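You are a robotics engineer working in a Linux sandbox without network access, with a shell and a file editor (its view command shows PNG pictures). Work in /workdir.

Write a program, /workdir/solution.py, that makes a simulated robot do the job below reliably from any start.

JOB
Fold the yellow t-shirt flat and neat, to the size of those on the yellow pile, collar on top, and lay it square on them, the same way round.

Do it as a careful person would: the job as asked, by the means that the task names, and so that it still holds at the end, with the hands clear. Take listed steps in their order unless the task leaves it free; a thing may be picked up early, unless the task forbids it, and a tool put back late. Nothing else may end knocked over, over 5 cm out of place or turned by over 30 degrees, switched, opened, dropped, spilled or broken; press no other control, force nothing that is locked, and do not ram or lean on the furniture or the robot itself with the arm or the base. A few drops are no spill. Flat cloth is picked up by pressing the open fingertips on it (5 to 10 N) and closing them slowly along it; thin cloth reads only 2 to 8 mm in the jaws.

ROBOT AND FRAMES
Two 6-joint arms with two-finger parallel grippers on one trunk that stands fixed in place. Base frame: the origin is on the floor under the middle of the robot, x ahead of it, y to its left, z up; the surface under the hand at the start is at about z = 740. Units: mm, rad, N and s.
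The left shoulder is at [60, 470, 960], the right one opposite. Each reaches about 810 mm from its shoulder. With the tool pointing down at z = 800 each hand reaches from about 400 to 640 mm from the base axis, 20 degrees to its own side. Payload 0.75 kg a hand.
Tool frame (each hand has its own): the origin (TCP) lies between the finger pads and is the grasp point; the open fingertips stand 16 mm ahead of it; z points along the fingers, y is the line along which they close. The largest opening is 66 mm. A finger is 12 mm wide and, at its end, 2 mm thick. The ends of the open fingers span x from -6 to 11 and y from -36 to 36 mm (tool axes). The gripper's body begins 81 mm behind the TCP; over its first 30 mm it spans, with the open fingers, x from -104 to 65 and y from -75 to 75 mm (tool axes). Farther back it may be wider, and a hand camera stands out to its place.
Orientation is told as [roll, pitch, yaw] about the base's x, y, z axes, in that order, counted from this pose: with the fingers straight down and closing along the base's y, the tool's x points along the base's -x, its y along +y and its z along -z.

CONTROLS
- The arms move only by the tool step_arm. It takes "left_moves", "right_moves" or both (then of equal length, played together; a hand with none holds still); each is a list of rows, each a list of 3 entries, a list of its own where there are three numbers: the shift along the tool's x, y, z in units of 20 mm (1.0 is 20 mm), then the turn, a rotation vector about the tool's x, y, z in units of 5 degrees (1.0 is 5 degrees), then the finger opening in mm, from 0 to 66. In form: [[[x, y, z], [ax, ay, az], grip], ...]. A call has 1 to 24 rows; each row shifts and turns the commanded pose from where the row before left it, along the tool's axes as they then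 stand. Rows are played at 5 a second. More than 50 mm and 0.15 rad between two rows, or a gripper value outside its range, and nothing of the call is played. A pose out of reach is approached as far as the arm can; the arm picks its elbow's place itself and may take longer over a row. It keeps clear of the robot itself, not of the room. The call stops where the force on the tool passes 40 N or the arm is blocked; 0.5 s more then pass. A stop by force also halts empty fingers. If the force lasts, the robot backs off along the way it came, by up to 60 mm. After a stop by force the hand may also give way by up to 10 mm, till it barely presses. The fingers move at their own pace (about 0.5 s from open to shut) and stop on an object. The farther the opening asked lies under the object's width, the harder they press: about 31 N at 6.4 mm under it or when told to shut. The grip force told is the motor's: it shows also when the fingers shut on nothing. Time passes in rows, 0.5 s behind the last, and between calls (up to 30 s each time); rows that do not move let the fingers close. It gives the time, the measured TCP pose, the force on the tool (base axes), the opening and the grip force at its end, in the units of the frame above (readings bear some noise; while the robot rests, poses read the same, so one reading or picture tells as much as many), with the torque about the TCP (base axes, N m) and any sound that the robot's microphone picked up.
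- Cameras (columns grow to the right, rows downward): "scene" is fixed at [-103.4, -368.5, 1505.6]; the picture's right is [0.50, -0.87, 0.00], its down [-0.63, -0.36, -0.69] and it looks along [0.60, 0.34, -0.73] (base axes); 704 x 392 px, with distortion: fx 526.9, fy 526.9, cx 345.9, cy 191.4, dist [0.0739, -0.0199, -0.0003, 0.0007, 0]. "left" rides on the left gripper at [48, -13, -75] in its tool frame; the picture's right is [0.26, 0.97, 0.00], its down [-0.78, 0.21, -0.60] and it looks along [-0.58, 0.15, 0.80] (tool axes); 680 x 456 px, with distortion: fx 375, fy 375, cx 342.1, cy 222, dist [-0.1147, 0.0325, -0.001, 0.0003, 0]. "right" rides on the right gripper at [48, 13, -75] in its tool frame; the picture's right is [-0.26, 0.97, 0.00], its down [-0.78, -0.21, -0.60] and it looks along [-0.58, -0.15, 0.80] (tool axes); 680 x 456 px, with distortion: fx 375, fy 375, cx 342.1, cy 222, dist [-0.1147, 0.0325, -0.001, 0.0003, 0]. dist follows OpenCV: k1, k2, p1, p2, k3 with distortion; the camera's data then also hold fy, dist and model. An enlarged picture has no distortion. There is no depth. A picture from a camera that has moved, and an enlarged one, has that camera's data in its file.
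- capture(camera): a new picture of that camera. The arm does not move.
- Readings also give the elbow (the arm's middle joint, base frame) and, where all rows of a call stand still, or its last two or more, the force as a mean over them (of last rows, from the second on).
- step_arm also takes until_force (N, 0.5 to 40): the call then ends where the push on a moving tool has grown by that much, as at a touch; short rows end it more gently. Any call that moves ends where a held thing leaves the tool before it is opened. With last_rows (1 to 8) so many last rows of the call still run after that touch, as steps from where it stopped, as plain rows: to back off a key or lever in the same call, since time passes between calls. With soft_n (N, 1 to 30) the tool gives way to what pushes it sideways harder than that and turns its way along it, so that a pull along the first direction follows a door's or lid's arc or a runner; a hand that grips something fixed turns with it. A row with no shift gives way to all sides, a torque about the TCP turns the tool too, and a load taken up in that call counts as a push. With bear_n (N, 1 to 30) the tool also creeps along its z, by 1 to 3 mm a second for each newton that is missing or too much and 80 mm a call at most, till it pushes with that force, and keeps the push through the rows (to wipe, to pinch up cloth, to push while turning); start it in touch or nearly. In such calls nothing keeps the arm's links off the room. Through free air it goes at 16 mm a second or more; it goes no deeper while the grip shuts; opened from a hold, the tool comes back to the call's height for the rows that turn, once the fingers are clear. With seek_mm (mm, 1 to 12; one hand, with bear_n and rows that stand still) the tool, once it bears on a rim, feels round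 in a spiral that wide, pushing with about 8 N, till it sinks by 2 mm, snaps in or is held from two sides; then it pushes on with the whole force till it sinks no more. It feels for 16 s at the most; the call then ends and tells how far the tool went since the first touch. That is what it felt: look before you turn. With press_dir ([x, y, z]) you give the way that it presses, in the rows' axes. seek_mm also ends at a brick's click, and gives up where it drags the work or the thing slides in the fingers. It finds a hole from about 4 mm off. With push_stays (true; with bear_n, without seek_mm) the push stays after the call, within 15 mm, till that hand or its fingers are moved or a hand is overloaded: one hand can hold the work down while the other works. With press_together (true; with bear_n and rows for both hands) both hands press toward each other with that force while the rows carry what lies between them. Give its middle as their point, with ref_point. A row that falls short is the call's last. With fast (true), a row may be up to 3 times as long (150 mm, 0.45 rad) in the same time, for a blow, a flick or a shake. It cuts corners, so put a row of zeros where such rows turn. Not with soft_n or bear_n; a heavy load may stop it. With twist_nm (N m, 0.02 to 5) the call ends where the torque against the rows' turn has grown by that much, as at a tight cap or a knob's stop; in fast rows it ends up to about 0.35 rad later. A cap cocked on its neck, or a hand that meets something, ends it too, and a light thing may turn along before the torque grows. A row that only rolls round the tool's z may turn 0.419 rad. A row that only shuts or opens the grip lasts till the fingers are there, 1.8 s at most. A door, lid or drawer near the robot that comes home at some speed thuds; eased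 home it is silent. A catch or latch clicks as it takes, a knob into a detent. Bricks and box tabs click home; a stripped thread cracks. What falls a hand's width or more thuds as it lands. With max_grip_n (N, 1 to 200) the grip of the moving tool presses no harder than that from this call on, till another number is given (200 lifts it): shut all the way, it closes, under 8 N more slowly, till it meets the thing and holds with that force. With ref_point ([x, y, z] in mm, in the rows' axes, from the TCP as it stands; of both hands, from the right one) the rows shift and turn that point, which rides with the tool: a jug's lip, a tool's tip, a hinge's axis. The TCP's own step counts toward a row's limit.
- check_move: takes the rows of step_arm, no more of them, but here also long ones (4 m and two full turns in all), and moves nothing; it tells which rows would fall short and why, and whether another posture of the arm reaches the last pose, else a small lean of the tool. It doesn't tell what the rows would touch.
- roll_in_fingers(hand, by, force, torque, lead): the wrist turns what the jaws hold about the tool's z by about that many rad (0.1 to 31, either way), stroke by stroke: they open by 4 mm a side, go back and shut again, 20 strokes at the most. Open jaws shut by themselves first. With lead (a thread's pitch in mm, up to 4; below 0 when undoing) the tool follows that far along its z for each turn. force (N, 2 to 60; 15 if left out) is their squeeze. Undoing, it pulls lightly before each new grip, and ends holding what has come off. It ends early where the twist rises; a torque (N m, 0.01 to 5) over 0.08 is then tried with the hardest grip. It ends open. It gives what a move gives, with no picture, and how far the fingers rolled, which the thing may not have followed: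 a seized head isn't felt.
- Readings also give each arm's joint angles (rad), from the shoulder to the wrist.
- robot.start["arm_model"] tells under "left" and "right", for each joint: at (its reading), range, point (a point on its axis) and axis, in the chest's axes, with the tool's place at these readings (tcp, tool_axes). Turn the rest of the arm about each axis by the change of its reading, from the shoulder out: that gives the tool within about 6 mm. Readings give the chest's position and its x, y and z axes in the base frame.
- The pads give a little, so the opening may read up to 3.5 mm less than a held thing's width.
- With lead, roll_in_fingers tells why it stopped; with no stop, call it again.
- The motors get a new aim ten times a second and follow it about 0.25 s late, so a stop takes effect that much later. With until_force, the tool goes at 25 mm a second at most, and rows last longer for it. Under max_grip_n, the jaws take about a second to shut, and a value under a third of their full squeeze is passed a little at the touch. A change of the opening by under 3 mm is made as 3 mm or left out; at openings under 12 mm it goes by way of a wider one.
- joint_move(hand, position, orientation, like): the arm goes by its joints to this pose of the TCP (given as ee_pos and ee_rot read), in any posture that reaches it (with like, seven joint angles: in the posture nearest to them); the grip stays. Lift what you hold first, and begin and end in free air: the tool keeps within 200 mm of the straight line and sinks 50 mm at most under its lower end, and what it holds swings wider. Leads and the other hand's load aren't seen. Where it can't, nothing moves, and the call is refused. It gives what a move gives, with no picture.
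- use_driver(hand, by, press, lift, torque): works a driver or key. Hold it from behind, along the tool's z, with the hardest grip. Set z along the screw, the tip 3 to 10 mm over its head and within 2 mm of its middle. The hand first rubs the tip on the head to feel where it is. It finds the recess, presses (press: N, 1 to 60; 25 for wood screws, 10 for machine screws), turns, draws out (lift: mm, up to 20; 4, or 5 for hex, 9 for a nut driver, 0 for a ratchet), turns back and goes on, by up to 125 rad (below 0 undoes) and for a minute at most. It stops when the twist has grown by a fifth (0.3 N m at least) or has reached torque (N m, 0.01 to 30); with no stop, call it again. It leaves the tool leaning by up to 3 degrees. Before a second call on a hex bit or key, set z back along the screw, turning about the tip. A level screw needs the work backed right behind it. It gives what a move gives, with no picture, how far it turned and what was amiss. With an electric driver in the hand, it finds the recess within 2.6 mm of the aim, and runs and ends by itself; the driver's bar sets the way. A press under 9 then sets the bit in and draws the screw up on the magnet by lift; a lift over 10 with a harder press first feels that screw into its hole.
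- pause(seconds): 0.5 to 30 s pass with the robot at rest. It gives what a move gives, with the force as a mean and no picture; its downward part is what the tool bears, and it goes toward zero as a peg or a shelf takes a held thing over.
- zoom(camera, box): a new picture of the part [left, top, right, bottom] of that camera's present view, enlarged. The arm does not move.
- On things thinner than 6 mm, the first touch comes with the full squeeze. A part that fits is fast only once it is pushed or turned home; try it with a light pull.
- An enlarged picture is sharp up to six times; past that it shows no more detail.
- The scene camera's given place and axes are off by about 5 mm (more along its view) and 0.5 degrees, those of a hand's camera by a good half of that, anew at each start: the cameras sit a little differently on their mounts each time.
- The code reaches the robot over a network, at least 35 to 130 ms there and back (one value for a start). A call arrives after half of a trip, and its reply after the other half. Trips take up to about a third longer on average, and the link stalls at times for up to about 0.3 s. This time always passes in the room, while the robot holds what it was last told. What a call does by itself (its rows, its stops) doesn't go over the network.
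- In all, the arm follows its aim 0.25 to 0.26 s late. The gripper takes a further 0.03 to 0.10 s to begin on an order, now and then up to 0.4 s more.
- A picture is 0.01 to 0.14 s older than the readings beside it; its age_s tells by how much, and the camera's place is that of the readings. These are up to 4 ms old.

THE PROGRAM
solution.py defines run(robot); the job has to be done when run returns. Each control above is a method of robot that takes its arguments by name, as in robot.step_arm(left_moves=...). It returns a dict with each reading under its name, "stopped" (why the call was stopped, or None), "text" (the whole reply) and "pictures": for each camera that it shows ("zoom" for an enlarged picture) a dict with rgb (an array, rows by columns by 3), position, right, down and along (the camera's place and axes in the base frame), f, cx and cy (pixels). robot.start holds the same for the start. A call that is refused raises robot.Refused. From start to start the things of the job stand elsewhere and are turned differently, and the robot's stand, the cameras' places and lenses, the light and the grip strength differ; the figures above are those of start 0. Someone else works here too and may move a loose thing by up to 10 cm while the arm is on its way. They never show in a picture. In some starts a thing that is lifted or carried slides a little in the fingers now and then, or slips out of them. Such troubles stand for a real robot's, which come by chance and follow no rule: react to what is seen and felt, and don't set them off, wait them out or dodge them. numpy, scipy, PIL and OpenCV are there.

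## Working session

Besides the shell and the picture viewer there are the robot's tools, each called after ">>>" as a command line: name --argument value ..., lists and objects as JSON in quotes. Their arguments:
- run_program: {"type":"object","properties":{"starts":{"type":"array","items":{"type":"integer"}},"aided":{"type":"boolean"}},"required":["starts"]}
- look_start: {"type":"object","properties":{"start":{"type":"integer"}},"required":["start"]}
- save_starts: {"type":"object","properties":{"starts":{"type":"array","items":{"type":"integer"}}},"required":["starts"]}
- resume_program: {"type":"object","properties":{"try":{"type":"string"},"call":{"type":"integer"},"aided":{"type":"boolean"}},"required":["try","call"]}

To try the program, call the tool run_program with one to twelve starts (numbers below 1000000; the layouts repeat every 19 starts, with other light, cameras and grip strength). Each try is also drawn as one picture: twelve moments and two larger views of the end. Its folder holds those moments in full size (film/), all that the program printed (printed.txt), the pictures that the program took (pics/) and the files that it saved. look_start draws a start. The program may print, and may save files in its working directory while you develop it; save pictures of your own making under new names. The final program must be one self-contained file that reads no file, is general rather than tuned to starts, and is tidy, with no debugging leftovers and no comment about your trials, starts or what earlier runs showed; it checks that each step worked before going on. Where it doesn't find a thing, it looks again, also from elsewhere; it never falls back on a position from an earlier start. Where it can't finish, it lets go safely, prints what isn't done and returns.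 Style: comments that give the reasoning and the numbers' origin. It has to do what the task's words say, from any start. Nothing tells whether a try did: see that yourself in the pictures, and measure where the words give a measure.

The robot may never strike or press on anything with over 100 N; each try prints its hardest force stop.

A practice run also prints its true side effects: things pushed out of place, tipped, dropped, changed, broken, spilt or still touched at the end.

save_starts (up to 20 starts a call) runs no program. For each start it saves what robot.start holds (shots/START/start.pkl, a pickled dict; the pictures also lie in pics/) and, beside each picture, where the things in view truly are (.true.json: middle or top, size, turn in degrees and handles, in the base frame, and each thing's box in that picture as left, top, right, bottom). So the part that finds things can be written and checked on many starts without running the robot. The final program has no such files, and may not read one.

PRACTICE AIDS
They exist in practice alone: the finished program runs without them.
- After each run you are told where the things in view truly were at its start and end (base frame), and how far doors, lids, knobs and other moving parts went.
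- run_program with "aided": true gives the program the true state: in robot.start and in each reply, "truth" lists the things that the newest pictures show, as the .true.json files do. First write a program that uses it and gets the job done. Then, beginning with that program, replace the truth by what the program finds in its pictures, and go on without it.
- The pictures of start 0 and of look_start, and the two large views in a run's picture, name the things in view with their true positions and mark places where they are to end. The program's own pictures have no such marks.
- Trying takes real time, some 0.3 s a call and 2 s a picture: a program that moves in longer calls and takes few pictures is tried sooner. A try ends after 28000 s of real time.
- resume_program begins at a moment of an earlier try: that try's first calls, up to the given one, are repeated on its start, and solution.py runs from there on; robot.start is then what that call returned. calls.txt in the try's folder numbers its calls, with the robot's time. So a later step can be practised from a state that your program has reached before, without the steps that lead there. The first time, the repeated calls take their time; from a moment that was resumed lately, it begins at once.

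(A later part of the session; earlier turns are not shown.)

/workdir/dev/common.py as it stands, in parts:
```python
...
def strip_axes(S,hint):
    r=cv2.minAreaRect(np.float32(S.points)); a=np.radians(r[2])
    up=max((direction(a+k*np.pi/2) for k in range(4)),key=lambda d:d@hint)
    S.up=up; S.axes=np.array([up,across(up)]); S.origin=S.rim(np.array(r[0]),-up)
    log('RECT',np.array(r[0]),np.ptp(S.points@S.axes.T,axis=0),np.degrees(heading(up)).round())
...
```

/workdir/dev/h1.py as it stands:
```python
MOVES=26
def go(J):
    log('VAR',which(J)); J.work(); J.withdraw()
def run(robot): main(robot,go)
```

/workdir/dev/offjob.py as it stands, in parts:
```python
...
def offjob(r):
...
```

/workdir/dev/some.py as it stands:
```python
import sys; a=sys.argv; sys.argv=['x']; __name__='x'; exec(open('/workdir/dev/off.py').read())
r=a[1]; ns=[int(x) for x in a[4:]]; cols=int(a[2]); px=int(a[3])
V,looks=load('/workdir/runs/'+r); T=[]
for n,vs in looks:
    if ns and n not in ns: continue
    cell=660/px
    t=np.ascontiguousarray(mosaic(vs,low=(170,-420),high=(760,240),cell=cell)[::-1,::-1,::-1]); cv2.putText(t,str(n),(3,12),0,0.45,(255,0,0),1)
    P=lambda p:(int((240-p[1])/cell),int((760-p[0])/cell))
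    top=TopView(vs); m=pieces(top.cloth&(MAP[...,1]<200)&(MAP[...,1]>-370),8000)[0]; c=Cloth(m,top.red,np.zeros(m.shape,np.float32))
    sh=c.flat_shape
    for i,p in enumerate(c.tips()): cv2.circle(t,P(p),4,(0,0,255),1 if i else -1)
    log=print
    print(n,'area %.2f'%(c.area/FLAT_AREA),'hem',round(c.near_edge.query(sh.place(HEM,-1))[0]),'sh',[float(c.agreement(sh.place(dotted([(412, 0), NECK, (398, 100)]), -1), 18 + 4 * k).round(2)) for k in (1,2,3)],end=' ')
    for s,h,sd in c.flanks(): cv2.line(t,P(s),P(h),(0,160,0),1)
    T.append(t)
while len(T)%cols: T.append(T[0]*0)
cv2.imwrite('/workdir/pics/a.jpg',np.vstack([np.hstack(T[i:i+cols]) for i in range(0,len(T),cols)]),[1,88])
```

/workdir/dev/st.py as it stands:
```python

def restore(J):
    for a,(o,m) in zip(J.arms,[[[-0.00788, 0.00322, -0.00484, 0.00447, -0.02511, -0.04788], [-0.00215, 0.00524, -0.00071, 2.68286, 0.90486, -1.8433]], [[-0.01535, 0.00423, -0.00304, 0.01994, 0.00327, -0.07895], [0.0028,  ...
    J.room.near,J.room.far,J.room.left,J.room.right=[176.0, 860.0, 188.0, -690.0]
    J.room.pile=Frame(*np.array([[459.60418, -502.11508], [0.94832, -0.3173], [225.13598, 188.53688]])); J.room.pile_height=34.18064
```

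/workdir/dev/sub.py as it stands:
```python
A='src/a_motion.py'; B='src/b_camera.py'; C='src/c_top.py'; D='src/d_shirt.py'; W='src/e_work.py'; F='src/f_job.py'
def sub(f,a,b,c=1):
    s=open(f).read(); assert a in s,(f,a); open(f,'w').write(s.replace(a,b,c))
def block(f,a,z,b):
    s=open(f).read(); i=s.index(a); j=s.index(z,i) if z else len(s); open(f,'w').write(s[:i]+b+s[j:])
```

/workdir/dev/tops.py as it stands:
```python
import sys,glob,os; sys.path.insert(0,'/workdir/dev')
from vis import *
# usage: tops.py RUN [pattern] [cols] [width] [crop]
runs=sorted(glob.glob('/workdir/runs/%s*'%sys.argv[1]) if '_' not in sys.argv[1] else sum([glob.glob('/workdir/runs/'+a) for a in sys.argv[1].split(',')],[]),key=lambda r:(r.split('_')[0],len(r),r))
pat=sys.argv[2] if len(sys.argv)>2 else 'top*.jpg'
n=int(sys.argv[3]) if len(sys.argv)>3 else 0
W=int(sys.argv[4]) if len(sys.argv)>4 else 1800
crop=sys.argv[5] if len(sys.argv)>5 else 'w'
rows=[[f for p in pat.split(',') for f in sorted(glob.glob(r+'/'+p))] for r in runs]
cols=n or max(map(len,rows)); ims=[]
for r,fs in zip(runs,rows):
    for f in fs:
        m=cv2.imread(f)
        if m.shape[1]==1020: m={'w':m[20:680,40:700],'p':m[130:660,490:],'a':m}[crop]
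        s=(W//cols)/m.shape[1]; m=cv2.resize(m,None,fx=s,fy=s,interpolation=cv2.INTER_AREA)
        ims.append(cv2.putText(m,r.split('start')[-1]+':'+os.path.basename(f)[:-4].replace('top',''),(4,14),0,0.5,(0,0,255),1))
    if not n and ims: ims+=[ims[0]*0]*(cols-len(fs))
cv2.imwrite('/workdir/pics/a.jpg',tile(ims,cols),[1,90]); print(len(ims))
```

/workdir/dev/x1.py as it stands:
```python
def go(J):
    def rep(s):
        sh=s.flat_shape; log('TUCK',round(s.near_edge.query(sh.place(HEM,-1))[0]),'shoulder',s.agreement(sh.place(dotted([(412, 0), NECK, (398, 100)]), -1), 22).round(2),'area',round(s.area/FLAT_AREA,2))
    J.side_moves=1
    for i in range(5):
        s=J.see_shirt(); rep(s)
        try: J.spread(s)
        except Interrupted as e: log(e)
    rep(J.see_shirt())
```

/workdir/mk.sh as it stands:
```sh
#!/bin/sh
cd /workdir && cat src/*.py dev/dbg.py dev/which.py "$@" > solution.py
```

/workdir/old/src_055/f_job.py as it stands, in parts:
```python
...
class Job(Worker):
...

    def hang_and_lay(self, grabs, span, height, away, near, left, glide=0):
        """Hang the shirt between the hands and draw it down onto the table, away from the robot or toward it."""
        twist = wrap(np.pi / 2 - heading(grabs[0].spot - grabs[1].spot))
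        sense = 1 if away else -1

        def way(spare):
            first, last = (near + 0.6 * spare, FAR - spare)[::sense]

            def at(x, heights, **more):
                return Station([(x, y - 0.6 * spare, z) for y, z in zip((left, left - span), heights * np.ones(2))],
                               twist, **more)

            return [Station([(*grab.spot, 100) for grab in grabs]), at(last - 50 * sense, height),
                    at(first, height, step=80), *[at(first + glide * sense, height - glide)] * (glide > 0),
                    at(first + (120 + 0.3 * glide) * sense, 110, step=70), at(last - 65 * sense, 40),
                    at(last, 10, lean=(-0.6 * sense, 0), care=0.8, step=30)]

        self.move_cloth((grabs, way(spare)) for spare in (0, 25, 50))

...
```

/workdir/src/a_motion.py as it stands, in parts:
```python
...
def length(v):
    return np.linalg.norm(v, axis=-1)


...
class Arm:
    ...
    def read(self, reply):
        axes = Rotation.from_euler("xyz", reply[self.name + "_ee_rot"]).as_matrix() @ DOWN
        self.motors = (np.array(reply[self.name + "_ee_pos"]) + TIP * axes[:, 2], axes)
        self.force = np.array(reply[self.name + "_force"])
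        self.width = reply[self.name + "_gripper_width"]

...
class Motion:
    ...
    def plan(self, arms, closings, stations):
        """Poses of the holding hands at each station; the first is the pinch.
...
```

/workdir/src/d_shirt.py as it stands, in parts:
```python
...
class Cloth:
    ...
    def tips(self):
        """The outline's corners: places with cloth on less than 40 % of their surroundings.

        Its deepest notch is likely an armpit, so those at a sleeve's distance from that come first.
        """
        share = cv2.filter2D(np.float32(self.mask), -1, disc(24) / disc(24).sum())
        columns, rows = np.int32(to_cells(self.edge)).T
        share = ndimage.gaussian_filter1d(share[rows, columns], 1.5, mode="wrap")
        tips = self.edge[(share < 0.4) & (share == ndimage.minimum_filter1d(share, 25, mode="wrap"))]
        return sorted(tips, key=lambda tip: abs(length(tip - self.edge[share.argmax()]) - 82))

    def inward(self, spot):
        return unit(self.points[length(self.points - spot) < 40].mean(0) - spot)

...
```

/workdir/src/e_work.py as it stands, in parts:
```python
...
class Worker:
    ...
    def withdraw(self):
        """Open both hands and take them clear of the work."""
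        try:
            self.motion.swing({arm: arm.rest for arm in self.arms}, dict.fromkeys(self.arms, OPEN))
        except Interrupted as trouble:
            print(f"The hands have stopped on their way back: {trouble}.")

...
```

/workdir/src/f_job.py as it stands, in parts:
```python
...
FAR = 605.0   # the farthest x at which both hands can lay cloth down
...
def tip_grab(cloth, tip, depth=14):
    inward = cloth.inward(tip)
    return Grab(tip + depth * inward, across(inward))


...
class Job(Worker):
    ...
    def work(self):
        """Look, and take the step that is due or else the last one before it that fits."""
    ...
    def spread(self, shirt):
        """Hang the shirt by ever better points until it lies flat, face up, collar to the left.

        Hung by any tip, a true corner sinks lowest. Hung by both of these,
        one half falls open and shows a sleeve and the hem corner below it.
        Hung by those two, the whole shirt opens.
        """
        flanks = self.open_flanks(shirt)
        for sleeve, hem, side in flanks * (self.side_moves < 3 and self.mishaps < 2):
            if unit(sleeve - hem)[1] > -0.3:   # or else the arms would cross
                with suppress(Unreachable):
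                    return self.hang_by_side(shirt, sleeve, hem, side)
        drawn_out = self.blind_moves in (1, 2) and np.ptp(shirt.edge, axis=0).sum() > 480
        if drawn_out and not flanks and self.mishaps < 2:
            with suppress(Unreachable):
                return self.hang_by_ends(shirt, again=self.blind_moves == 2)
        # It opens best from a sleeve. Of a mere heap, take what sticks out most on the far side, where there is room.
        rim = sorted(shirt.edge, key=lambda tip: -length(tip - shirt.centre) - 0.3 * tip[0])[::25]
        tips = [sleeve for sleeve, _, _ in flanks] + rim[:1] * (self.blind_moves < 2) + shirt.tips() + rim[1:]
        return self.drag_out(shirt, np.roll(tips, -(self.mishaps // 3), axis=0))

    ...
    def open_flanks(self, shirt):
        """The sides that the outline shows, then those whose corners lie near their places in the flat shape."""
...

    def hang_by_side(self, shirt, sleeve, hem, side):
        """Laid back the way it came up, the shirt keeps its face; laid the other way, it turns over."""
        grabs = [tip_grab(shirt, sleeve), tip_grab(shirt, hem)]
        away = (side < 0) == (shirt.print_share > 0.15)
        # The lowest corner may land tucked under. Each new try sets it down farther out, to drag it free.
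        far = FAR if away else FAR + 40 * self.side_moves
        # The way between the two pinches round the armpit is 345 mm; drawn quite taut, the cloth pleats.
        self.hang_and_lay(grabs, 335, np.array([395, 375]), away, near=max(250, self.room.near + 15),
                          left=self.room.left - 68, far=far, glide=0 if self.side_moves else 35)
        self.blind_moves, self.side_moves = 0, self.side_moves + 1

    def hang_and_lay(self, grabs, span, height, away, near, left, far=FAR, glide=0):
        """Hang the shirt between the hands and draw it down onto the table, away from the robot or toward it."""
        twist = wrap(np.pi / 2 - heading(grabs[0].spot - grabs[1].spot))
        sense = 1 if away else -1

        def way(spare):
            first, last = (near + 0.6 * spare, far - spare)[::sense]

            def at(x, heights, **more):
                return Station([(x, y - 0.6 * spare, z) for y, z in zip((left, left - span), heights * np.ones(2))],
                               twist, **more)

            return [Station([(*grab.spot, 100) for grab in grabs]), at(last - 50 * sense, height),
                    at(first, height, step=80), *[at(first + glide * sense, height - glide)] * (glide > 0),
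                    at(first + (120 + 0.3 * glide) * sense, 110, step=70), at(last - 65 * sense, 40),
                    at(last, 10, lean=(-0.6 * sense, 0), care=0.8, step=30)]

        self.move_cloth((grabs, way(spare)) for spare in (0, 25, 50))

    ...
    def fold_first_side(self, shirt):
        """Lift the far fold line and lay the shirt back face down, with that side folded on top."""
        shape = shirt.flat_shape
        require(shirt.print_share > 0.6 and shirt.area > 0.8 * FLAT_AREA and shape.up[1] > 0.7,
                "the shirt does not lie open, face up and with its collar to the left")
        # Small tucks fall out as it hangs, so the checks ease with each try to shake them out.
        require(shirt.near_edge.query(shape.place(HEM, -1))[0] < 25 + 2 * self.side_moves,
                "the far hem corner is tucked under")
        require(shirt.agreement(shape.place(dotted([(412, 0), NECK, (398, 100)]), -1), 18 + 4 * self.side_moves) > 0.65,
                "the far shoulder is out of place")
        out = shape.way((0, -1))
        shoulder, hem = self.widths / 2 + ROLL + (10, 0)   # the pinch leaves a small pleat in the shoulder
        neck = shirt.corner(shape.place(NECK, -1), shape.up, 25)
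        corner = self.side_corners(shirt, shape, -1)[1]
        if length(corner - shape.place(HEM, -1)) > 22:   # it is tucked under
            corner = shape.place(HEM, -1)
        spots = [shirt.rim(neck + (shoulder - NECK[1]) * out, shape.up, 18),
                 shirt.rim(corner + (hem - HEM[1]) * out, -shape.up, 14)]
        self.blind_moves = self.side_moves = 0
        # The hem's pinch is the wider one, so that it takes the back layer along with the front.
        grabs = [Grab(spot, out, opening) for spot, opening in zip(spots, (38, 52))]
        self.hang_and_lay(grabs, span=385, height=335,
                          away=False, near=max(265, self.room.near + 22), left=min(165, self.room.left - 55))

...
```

View /workdir/pics/a.jpg

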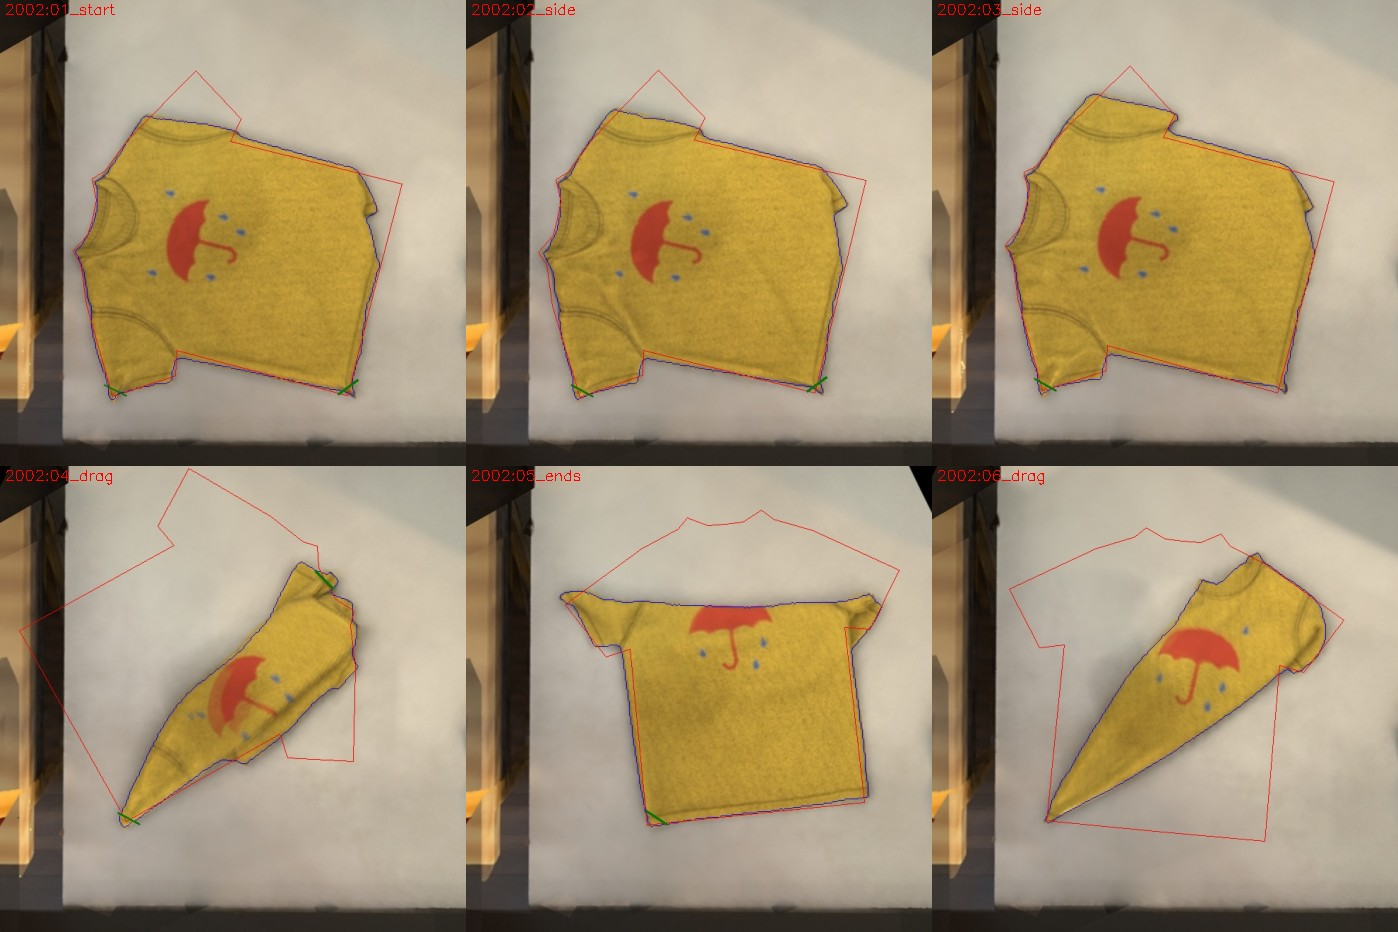

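```bash
cd /workdir && ls runs/056_start2002 | head -30 | tr '\n' ' '; grep -E "TUCK|flanks|unreach" runs/056_start2002/log.txt | cut -c1-130|uniq | head -30; awk '$1>=780 && $1<=801' runs/055_start2002/calls.txt | cut -c1-18 | tr '\n' ';'; python3 dev/some.py 055_start2002 4 390 560 592 816 832
```

```text
calls.txt film film.png log.txt pics printed.txt rel01.jpg rel02.jpg rel03.jpg rel04.jpg rel05.jpg rel06.jpg solution.py state.pkl top01_start.jpg top02_side.jpg top03_side.jpg top04_drag.jpg top05_ends.jpg top06_drag.jpg views01.pkl views02.pkl views03.pkl views04.pkl views05.pkl views06.pkl TUCK 45 shoulder 0.99 area 0.96
  flanks [0.78, 0.33, 0.24]
TUCK 40 shoulder 0.99 area 0.96
  flanks [0.78, 0.3, 0.28]
TUCK 42 shoulder 1.0 area 0.99
  flanks [0.83, 0.33, 0.24]
TUCK 5 shoulder 1.0 area 0.35
TUCK 7 shoulder 0.0 area 0.75
  flanks [0.64, 0.28, 0.27]
  unreachable the left hand cannot follow the cloth's way [[250.0, 120.0, 10.0], [250.0, -215.0, 10.0]]
  unreachable the left hand cannot follow the cloth's way [[265.0, 105.0, 10.0], [265.0, -230.0, 10.0]]
  unreachable the left hand cannot follow the cloth's way [[280.0, 90.0, 10.0], [280.0, -245.0, 10.0]]
  unreachable the left hand cannot follow the cloth's way [[250.0, 120.0, 10.0], [250.0, -215.0, 10.0]]
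  unreachable the left hand cannot follow the cloth's way [[265.0, 105.0, 10.0], [265.0, -230.0, 10.0]]
  unreachable the left hand cannot follow the cloth's way [[280.0, 90.0, 10.0], [280.0, -245.0, 10.0]]
  unreachable the right hand cannot follow the cloth's way [[300.0, 110.0, 12.0]]
TUCK 177 shoulder 0.24 area 0.42
780 1206.4 s captu;781 1206.5 s captu;782 1207.8 s step_;783 1207.9 s captu;784 1208.0 s captu;785 1208.2 s captu;786 1221.2 s step_;787 1222.2 s step_;788 1222.2 s captu;789 1223.6 s step_;790 1225.8 s step_;791 1226.8 s step_;792 1232.3 s step_;793 1235.0 s step_;794 1237.1 s step_;795 1242.1 s step_;796 1242.2 s captu;797 1242.3 s captu;798 1243.7 s step_;799 1243.7 s captu;800 1243.8 s captu;801 1244.0 s captu;560 area 0.61 hem 22 sh [0.97, 0.99, 0.99]   flanks [0.65, 0.24, 0.23]
592 area 0.54 hem 163 sh [0.4, 0.53, 0.65]   flanks [0.53, 0.25, 0.25]
816 area 0.67 hem 10 sh [0.0, 0.0, 0.0]   flanks [0.59, 0.57, 0.25]
832 area 0.57 hem 8 sh [0.0, 0.0, 0.0]   flanks [0.22, 0.15, 0.14]
```

View /workdir/pics/a.jpg

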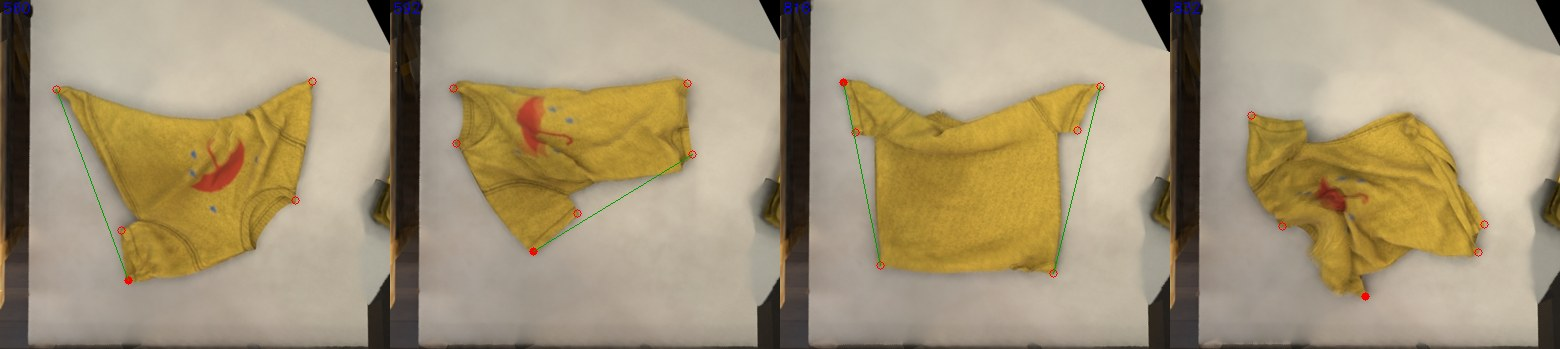

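```bash
cd /workdir && cat > /tmp/t.py <<'EOF'
exec(open('/workdir/dev/offjob.py').read())
J,shirt,looks=offjob('055_start2002')
def ok(g,w):
    try: J.plan([(g,w)]); return 1
    except Unreachable: return 0
import copy
def mc(options,**k):
    for g,w in options:
        r=[ok(g,w[:i]) for i in range(1,len(w)+1)]
        t=[]
        for sh in (0.5,0):
            w2=copy.deepcopy(w)
            for s in w2: s.twist*=sh
            t.append(ok(g,w2))
        d=[]
        for dd in (15,30):
            g2=copy.deepcopy(g); w2=copy.deepcopy(w); g2[0].spot+=dd*S.inward(g2[0].spot); w2[0].tips[0][:2]=g2[0].spot; d.append(ok(g2,w2))
        print([x.spot.round() for x in g],r,'twist',t,'deeper',d)
J.move_cloth=mc
for n in (592,626,1008,816):
    print(n); J.blind_moves,J.side_moves=2,0; S=shirt(n); f=J.open_flanks(S)[0]; print(f); J.hang_by_side(S,*f)
EOF
python3 /tmp/t.py
```

```text
592
(array([334.,  -2.]), array([ 498., -272.]), 1)
[array([348.,  -3.]), array([ 502., -258.])] [1, 1, 1, 1, 1, 1, 1] twist [1, 1] deeper [1, 1]
[array([348.,  -3.]), array([ 502., -258.])] [1, 1, 1, 1, 1, 1, 1] twist [1, 1] deeper [1, 1]
[array([348.,  -3.]), array([ 502., -258.])] [1, 1, 1, 1, 1, 1, 1] twist [1, 1] deeper [1, 1]
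626
(array([ 330., -150.]), array([444., 140.]), -1)
[array([ 344., -148.]), array([456., 132.])] [0, 0, 0, 0, 0, 0, 0] twist [0, 0] deeper [0, 0]
[array([ 344., -148.]), array([456., 132.])] [0, 0, 0, 0, 0, 0, 0] twist [0, 0] deeper [0, 0]
[array([ 344., -148.]), array([456., 132.])] [0, 0, 0, 0, 0, 0, 0] twist [0, 0] deeper [0, 0]
1008
(array([632., 144.]), array([316.,  16.]), 1)
[array([624., 133.]), array([328.,   8.])] [0, 0, 0, 0, 0, 0, 0] twist [0, 0] deeper [1, 1]
[array([624., 133.]), array([328.,   8.])] [0, 0, 0, 0, 0, 0, 0] twist [0, 0] deeper [1, 1]
[array([624., 133.]), array([328.,   8.])] [0, 0, 0, 0, 0, 0, 0] twist [0, 0] deeper [1, 1]
816
(array([620., 132.]), array([310.,  70.]), 1)
[array([612., 120.]), array([319.,  59.])] [1, 1, 1, 1, 1, 1, 0] twist [0, 1] deeper [1, 1]
[array([612., 120.]), array([319.,  59.])] [1, 1, 1, 1, 1, 1, 0] twist [1, 1] deeper [1, 1]
[array([612., 120.]), array([319.,  59.])] [1, 1, 1, 1, 1, 1, 1] twist [1, 1] deeper [1, 1]
```

```bash
cd /workdir && cat > /tmp/e.py <<'EOF'
exec(open('dev/sub.py').read())
block(F,'''        grabs = [tip_grab(shirt, sleeve), tip_grab(shirt, hem)]
        away''','''        self.blind_moves, self.side_moves = 0, self''','''        grabs = [tip_grab(shirt, sleeve, depth), tip_grab(shirt, hem)]
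        face_up = shirt.print_share > 0.15
        # A corner that has landed tucked under keeps that curl as it hangs; it unrolls when laid on its other face.
        end_face_up = not (face_up and self.side_moves)
        # The way between the two pinches round the armpit is 345 mm; drawn quite taut, the cloth pleats.
        self.hang_and_lay(grabs, 335 - (depth - 14), np.array([395, 375]), away=(side < 0) == (face_up == end_face_up),
                          near=max(250, self.room.near + 15), left=self.room.left - 68, glide=0 if self.side_moves else 35)
''')
sub(F,'def hang_by_side(self, shirt, sleeve, hem, side):','def hang_by_side(self, shirt, sleeve, hem, side, depth):')
sub(F,'''        for sleeve, hem, side in flanks * (self.side_moves < 3 and self.mishaps < 2):
''','''        depths = (14, 32) if self.side_moves < 5 and self.mishaps < 2 else ()   # a deeper pinch needs less reach
        for depth, (sleeve, hem, side) in itertools.product(depths, flanks):
''')
sub(F,'return self.hang_by_side(shirt, sleeve, hem, side)','return self.hang_by_side(shirt, sleeve, hem, side, depth)')
sub(F,'near, left, far=FAR, glide=0):','near, left, glide=0):')
sub(F,'(near + 0.6 * spare, far - spare)','(near + 0.6 * spare, FAR - spare)')
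sub(D,'''        Its deepest notch is likely an armpit, so those at a sleeve's distance from that come first.
''','''        Its deepest notches are likely armpits, so those at a sleeve's distance from one come first.
''')
sub(D,'''        return sorted(tips, key=lambda tip: abs(length(tip - self.edge[share.argmax()]) - 82))''','''        notches = self.edge[share > share.max() - 0.05]
        return sorted(tips, key=lambda tip: abs(length(tip - notches).min() - 75))''')
sub('dev/x1.py','range(5)','range(4)')
EOF
python3 /tmp/e.py; ./mk.sh dev/st.py dev/h1.py dev/x1.py
```

```text
(no output)
```

>>> resume_program --try "055_start2002" --call 121

```text
start 2002: the program ran to its end; ended at 287 s after 75 calls; force stops 0; side effects: none; picture: runs/057_start2002/film.png
truly, at the start (base frame, mm): yellow t-shirt middle [384.0, -96.0, 762.0], its own corners (two of the hem, then the upper outer ends) [[337.0, -125.0, 743.0], [387.0, -90.0, 742.0], [424.0, -154.0, 741.0], [327.0, 13.0, 742.0]], the middle of its top edge [425.0, -56.0, 742.0], 22% lying open; folded yellow t-shirt middle [462.0, -498.0, 771.0], turned -109.0 degrees; folded yellow t-shirt middle [457.0, -504.0, 750.0], turned -112.0 degrees
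truly, at the end (base frame, mm): yellow t-shirt middle [386.0, -20.0, 745.0], its own corners (two of the hem, then the upper outer ends) [[232.0, -221.0, 746.0], [491.0, -251.0, 742.0], [548.0, 41.0, 741.0], [259.0, 131.0, 774.0]], the middle of its top edge [402.0, 171.0, 742.0], 87% lying open
```

```bash
cd /workdir; grep -E "TUCK|flanks|hand" runs/057_start2002/log.txt | cut -c1-120; python3 dev/tops.py 057_start2002 'top*' 3 1400
```

```text
TUCK 46 shoulder 0.99 area 0.96
  flanks [0.79, 0.33, 0.22]
TUCK 20 shoulder 0.98 area 0.96
  flanks [0.42, 0.18, 0.14]
  unreachable the left hand cannot follow the cloth's way [[250.0, 120.0, 10.0], [250.0, -215.0, 10.0]]
  unreachable the left hand cannot follow the cloth's way [[265.0, 105.0, 10.0], [265.0, -230.0, 10.0]]
  unreachable the left hand cannot follow the cloth's way [[280.0, 90.0, 10.0], [280.0, -245.0, 10.0]]
  unreachable the left hand cannot follow the cloth's way [[250.0, 120.0, 10.0], [250.0, -215.0, 10.0]]
  unreachable the left hand cannot follow the cloth's way [[265.0, 105.0, 10.0], [265.0, -230.0, 10.0]]
  unreachable the left hand cannot follow the cloth's way [[280.0, 90.0, 10.0], [280.0, -245.0, 10.0]]
TUCK 5 shoulder 0.99 area 0.95
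  flanks [0.41, 0.25, 0.19]
TUCK 24 shoulder 0.97 area 0.95
  flanks [0.41, 0.27, 0.15]
TUCK 9 shoulder 0.99 area 0.95
5
```

View /workdir/pics/a.jpg

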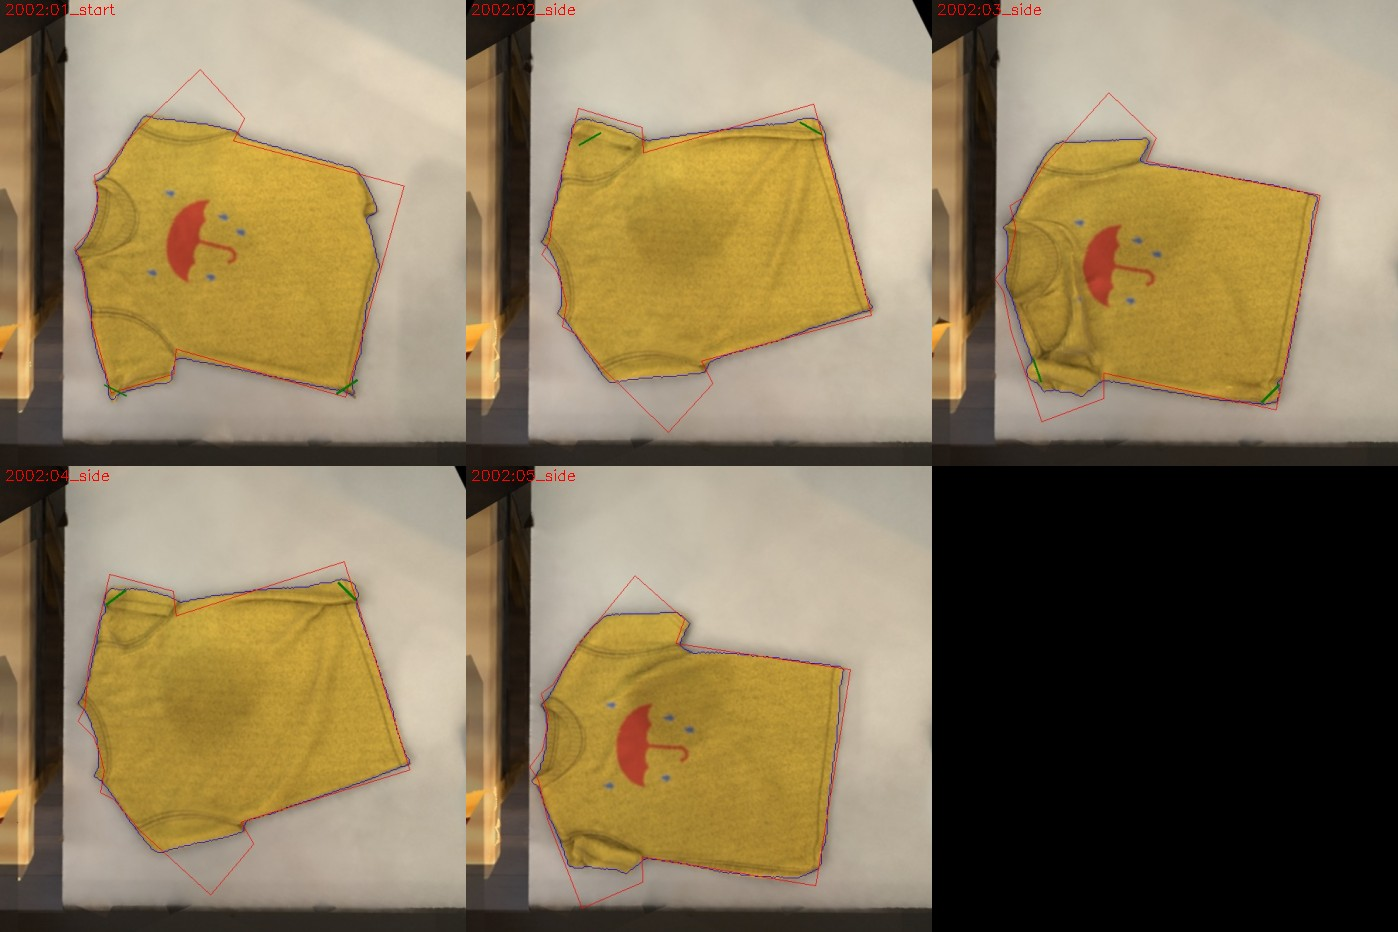

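```bash
cd /workdir && cat > /tmp/e.py <<'EOF'
exec(open('dev/sub.py').read())
block(F,'''        # The way between the two pinches round''','''        self.blind_moves, self.side_moves = 0, self''','''        away = (side < 0) == (face_up == end_face_up)
        far = FAR - 28 if away and not end_face_up else FAR   # so that the sleeve can be pinched again
        # The way from the sleeve's tip round the armpit to the hem's pinch is 360 mm; quite taut, the cloth pleats.
        self.hang_and_lay(grabs, 349 - depth, np.array([395, 375]), away, near=max(250, self.room.near + 15),
                          left=self.room.left - 54 - depth, far=far, glide=0 if self.side_moves else 35)
''')
sub(F,'near, left, glide=0):','near, left, far=FAR, glide=0):')
sub(F,'(near + 0.6 * spare, FAR - spare)','(near + 0.6 * spare, far - spare)')
sub(F,'< 25 + 2 * self.side_moves','< 26 + self.side_moves')
sub(F,'18 + 4 * self.side_moves','20 + 2 * self.side_moves')
open('dev/x1.py','w').write('''MOVES=14
def go(J):
    J.side_moves=1; J.work(); J.withdraw()
''')
EOF
python3 /tmp/e.py; ./mk.sh dev/st.py dev/h1.py dev/x1.py
```

```text
(no output)
```

>>> resume_program --try "055_start2002" --call 121

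```text
start 2002: the program ran to its end; ended at 537 s after 309 calls; force stops 0; side effects: none; picture: runs/058_start2002/film.png
truly, at the start (base frame, mm): yellow t-shirt middle [384.0, -96.0, 762.0], its own corners (two of the hem, then the upper outer ends) [[337.0, -125.0, 743.0], [387.0, -90.0, 742.0], [424.0, -154.0, 741.0], [327.0, 13.0, 742.0]], the middle of its top edge [425.0, -56.0, 742.0], 22% lying open; folded yellow t-shirt middle [462.0, -498.0, 771.0], turned -109.0 degrees; folded yellow t-shirt middle [457.0, -504.0, 750.0], turned -112.0 degrees
truly, at the end (base frame, mm): yellow t-shirt middle [455.0, -483.0, 791.0], its own corners (two of the hem, then the upper outer ends) [[579.0, -434.0, 784.0], [517.0, -555.0, 793.0], [501.0, -501.0, 791.0], [430.0, -459.0, 788.0]], the middle of its top edge [552.0, -527.0, 787.0], 30% lying open; folded yellow t-shirt middle [463.0, -498.0, 771.0], turned -109.0 degrees; folded yellow t-shirt middle [457.0, -504.0, 750.0], turned -112.0 degrees
GiveUp('the shirt does not lie neatly folded on the pile')
```

```bash
cd /workdir; grep -E "DID|NOT|STACK|RECT|unreach" runs/058_start2002/log.txt | cut -c1-170; python3 dev/tops.py 058_start2002 'top*' 4 1600
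```

```text
  NOT fold_first_side the far hem corner is tucked under
  DID spread
  NOT fold_first_side the shirt does not lie open, face up and with its collar to the left
  unreachable the left hand cannot follow the cloth's way [[250.0, 120.0, 10.0], [250.0, -215.0, 10.0]]
  unreachable the left hand cannot follow the cloth's way [[265.0, 105.0, 10.0], [265.0, -230.0, 10.0]]
  unreachable the left hand cannot follow the cloth's way [[280.0, 90.0, 10.0], [280.0, -245.0, 10.0]]
  DID spread
  DID fold_first_side
  DID fold_second_side
  RECT the strip [327.9 -50.5] 94.0 [438.4 182.2] bulges [5.4 5.8 5.9] fill 0.9 lump 11.4 print 
  DID turn_strip
  RECT the strip [480.2  -8.6] 177.0 [445.8 171.5] bulges [4.  2.8 9.1] fill 0.89 lump 12.2 print 
  DID fold_in_half
  RECT the packet [534.7  -2.7] 6.0 [219.3 189.4] bulges [3.4 3.5 3.2] fill 0.89 lump 14.7 print [-146.    -9.3]
  DID slide_to_runway
  RECT the packet [ 374.9 -234.4] -17.0 [211.9 193.7] bulges [5.3 1.7 1.4] fill 0.91 lump 12.6 print [-144.7   -8.6]
  DID tow_onto_pile
  RECT the packet [ 464.5 -496.6] -22.0 [218.7 211.8] bulges [3.9 2.6 1.9] fill 0.88 lump 21.3 print [-144.7  -14.5]
  STACK off [3.4 6.3] -2.5 corners 21.8 ledge 23.0
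  DID tidy_up
  RECT the packet [ 466.7 -489.6] -19.0 [214.6 211.3] bulges [3.5 4.3 1.1] fill 0.89 lump 17.1 print [-140.8   -4.5]
  STACK off [ 3.1 13.6] 0.0 corners 24.2 ledge 6.0
  DID tidy_up
  RECT the packet [ 465.5 -493.2] -19.0 [214.8 217.7] bulges [5.4 2.9 5.1] fill 0.88 lump 25.1 print [-142.9  -17.3]
  DID tidy_up
  RECT the packet [ 464.9 -492.6] -18.0 [215.6 214.4] bulges [4.4 1.3 3.8] fill 0.88 lump 9.7 print [-144.4  -12.7]
  DID tidy_up
  RECT the packet [ 459.4 -497. ] -20.0 [210.  226.1] bulges [5.3 2.9 4.8] fill 0.88 lump 13.7 print [-140.3  -27.8]
  DID tidy_up
  RECT the packet [ 461.3 -494.2] -17.0 [214.6 216.9] bulges [4.6 3.2 6.2] fill 0.87 lump 13.4 print [-143.9  -11.7]
  DID tidy_up
14
```

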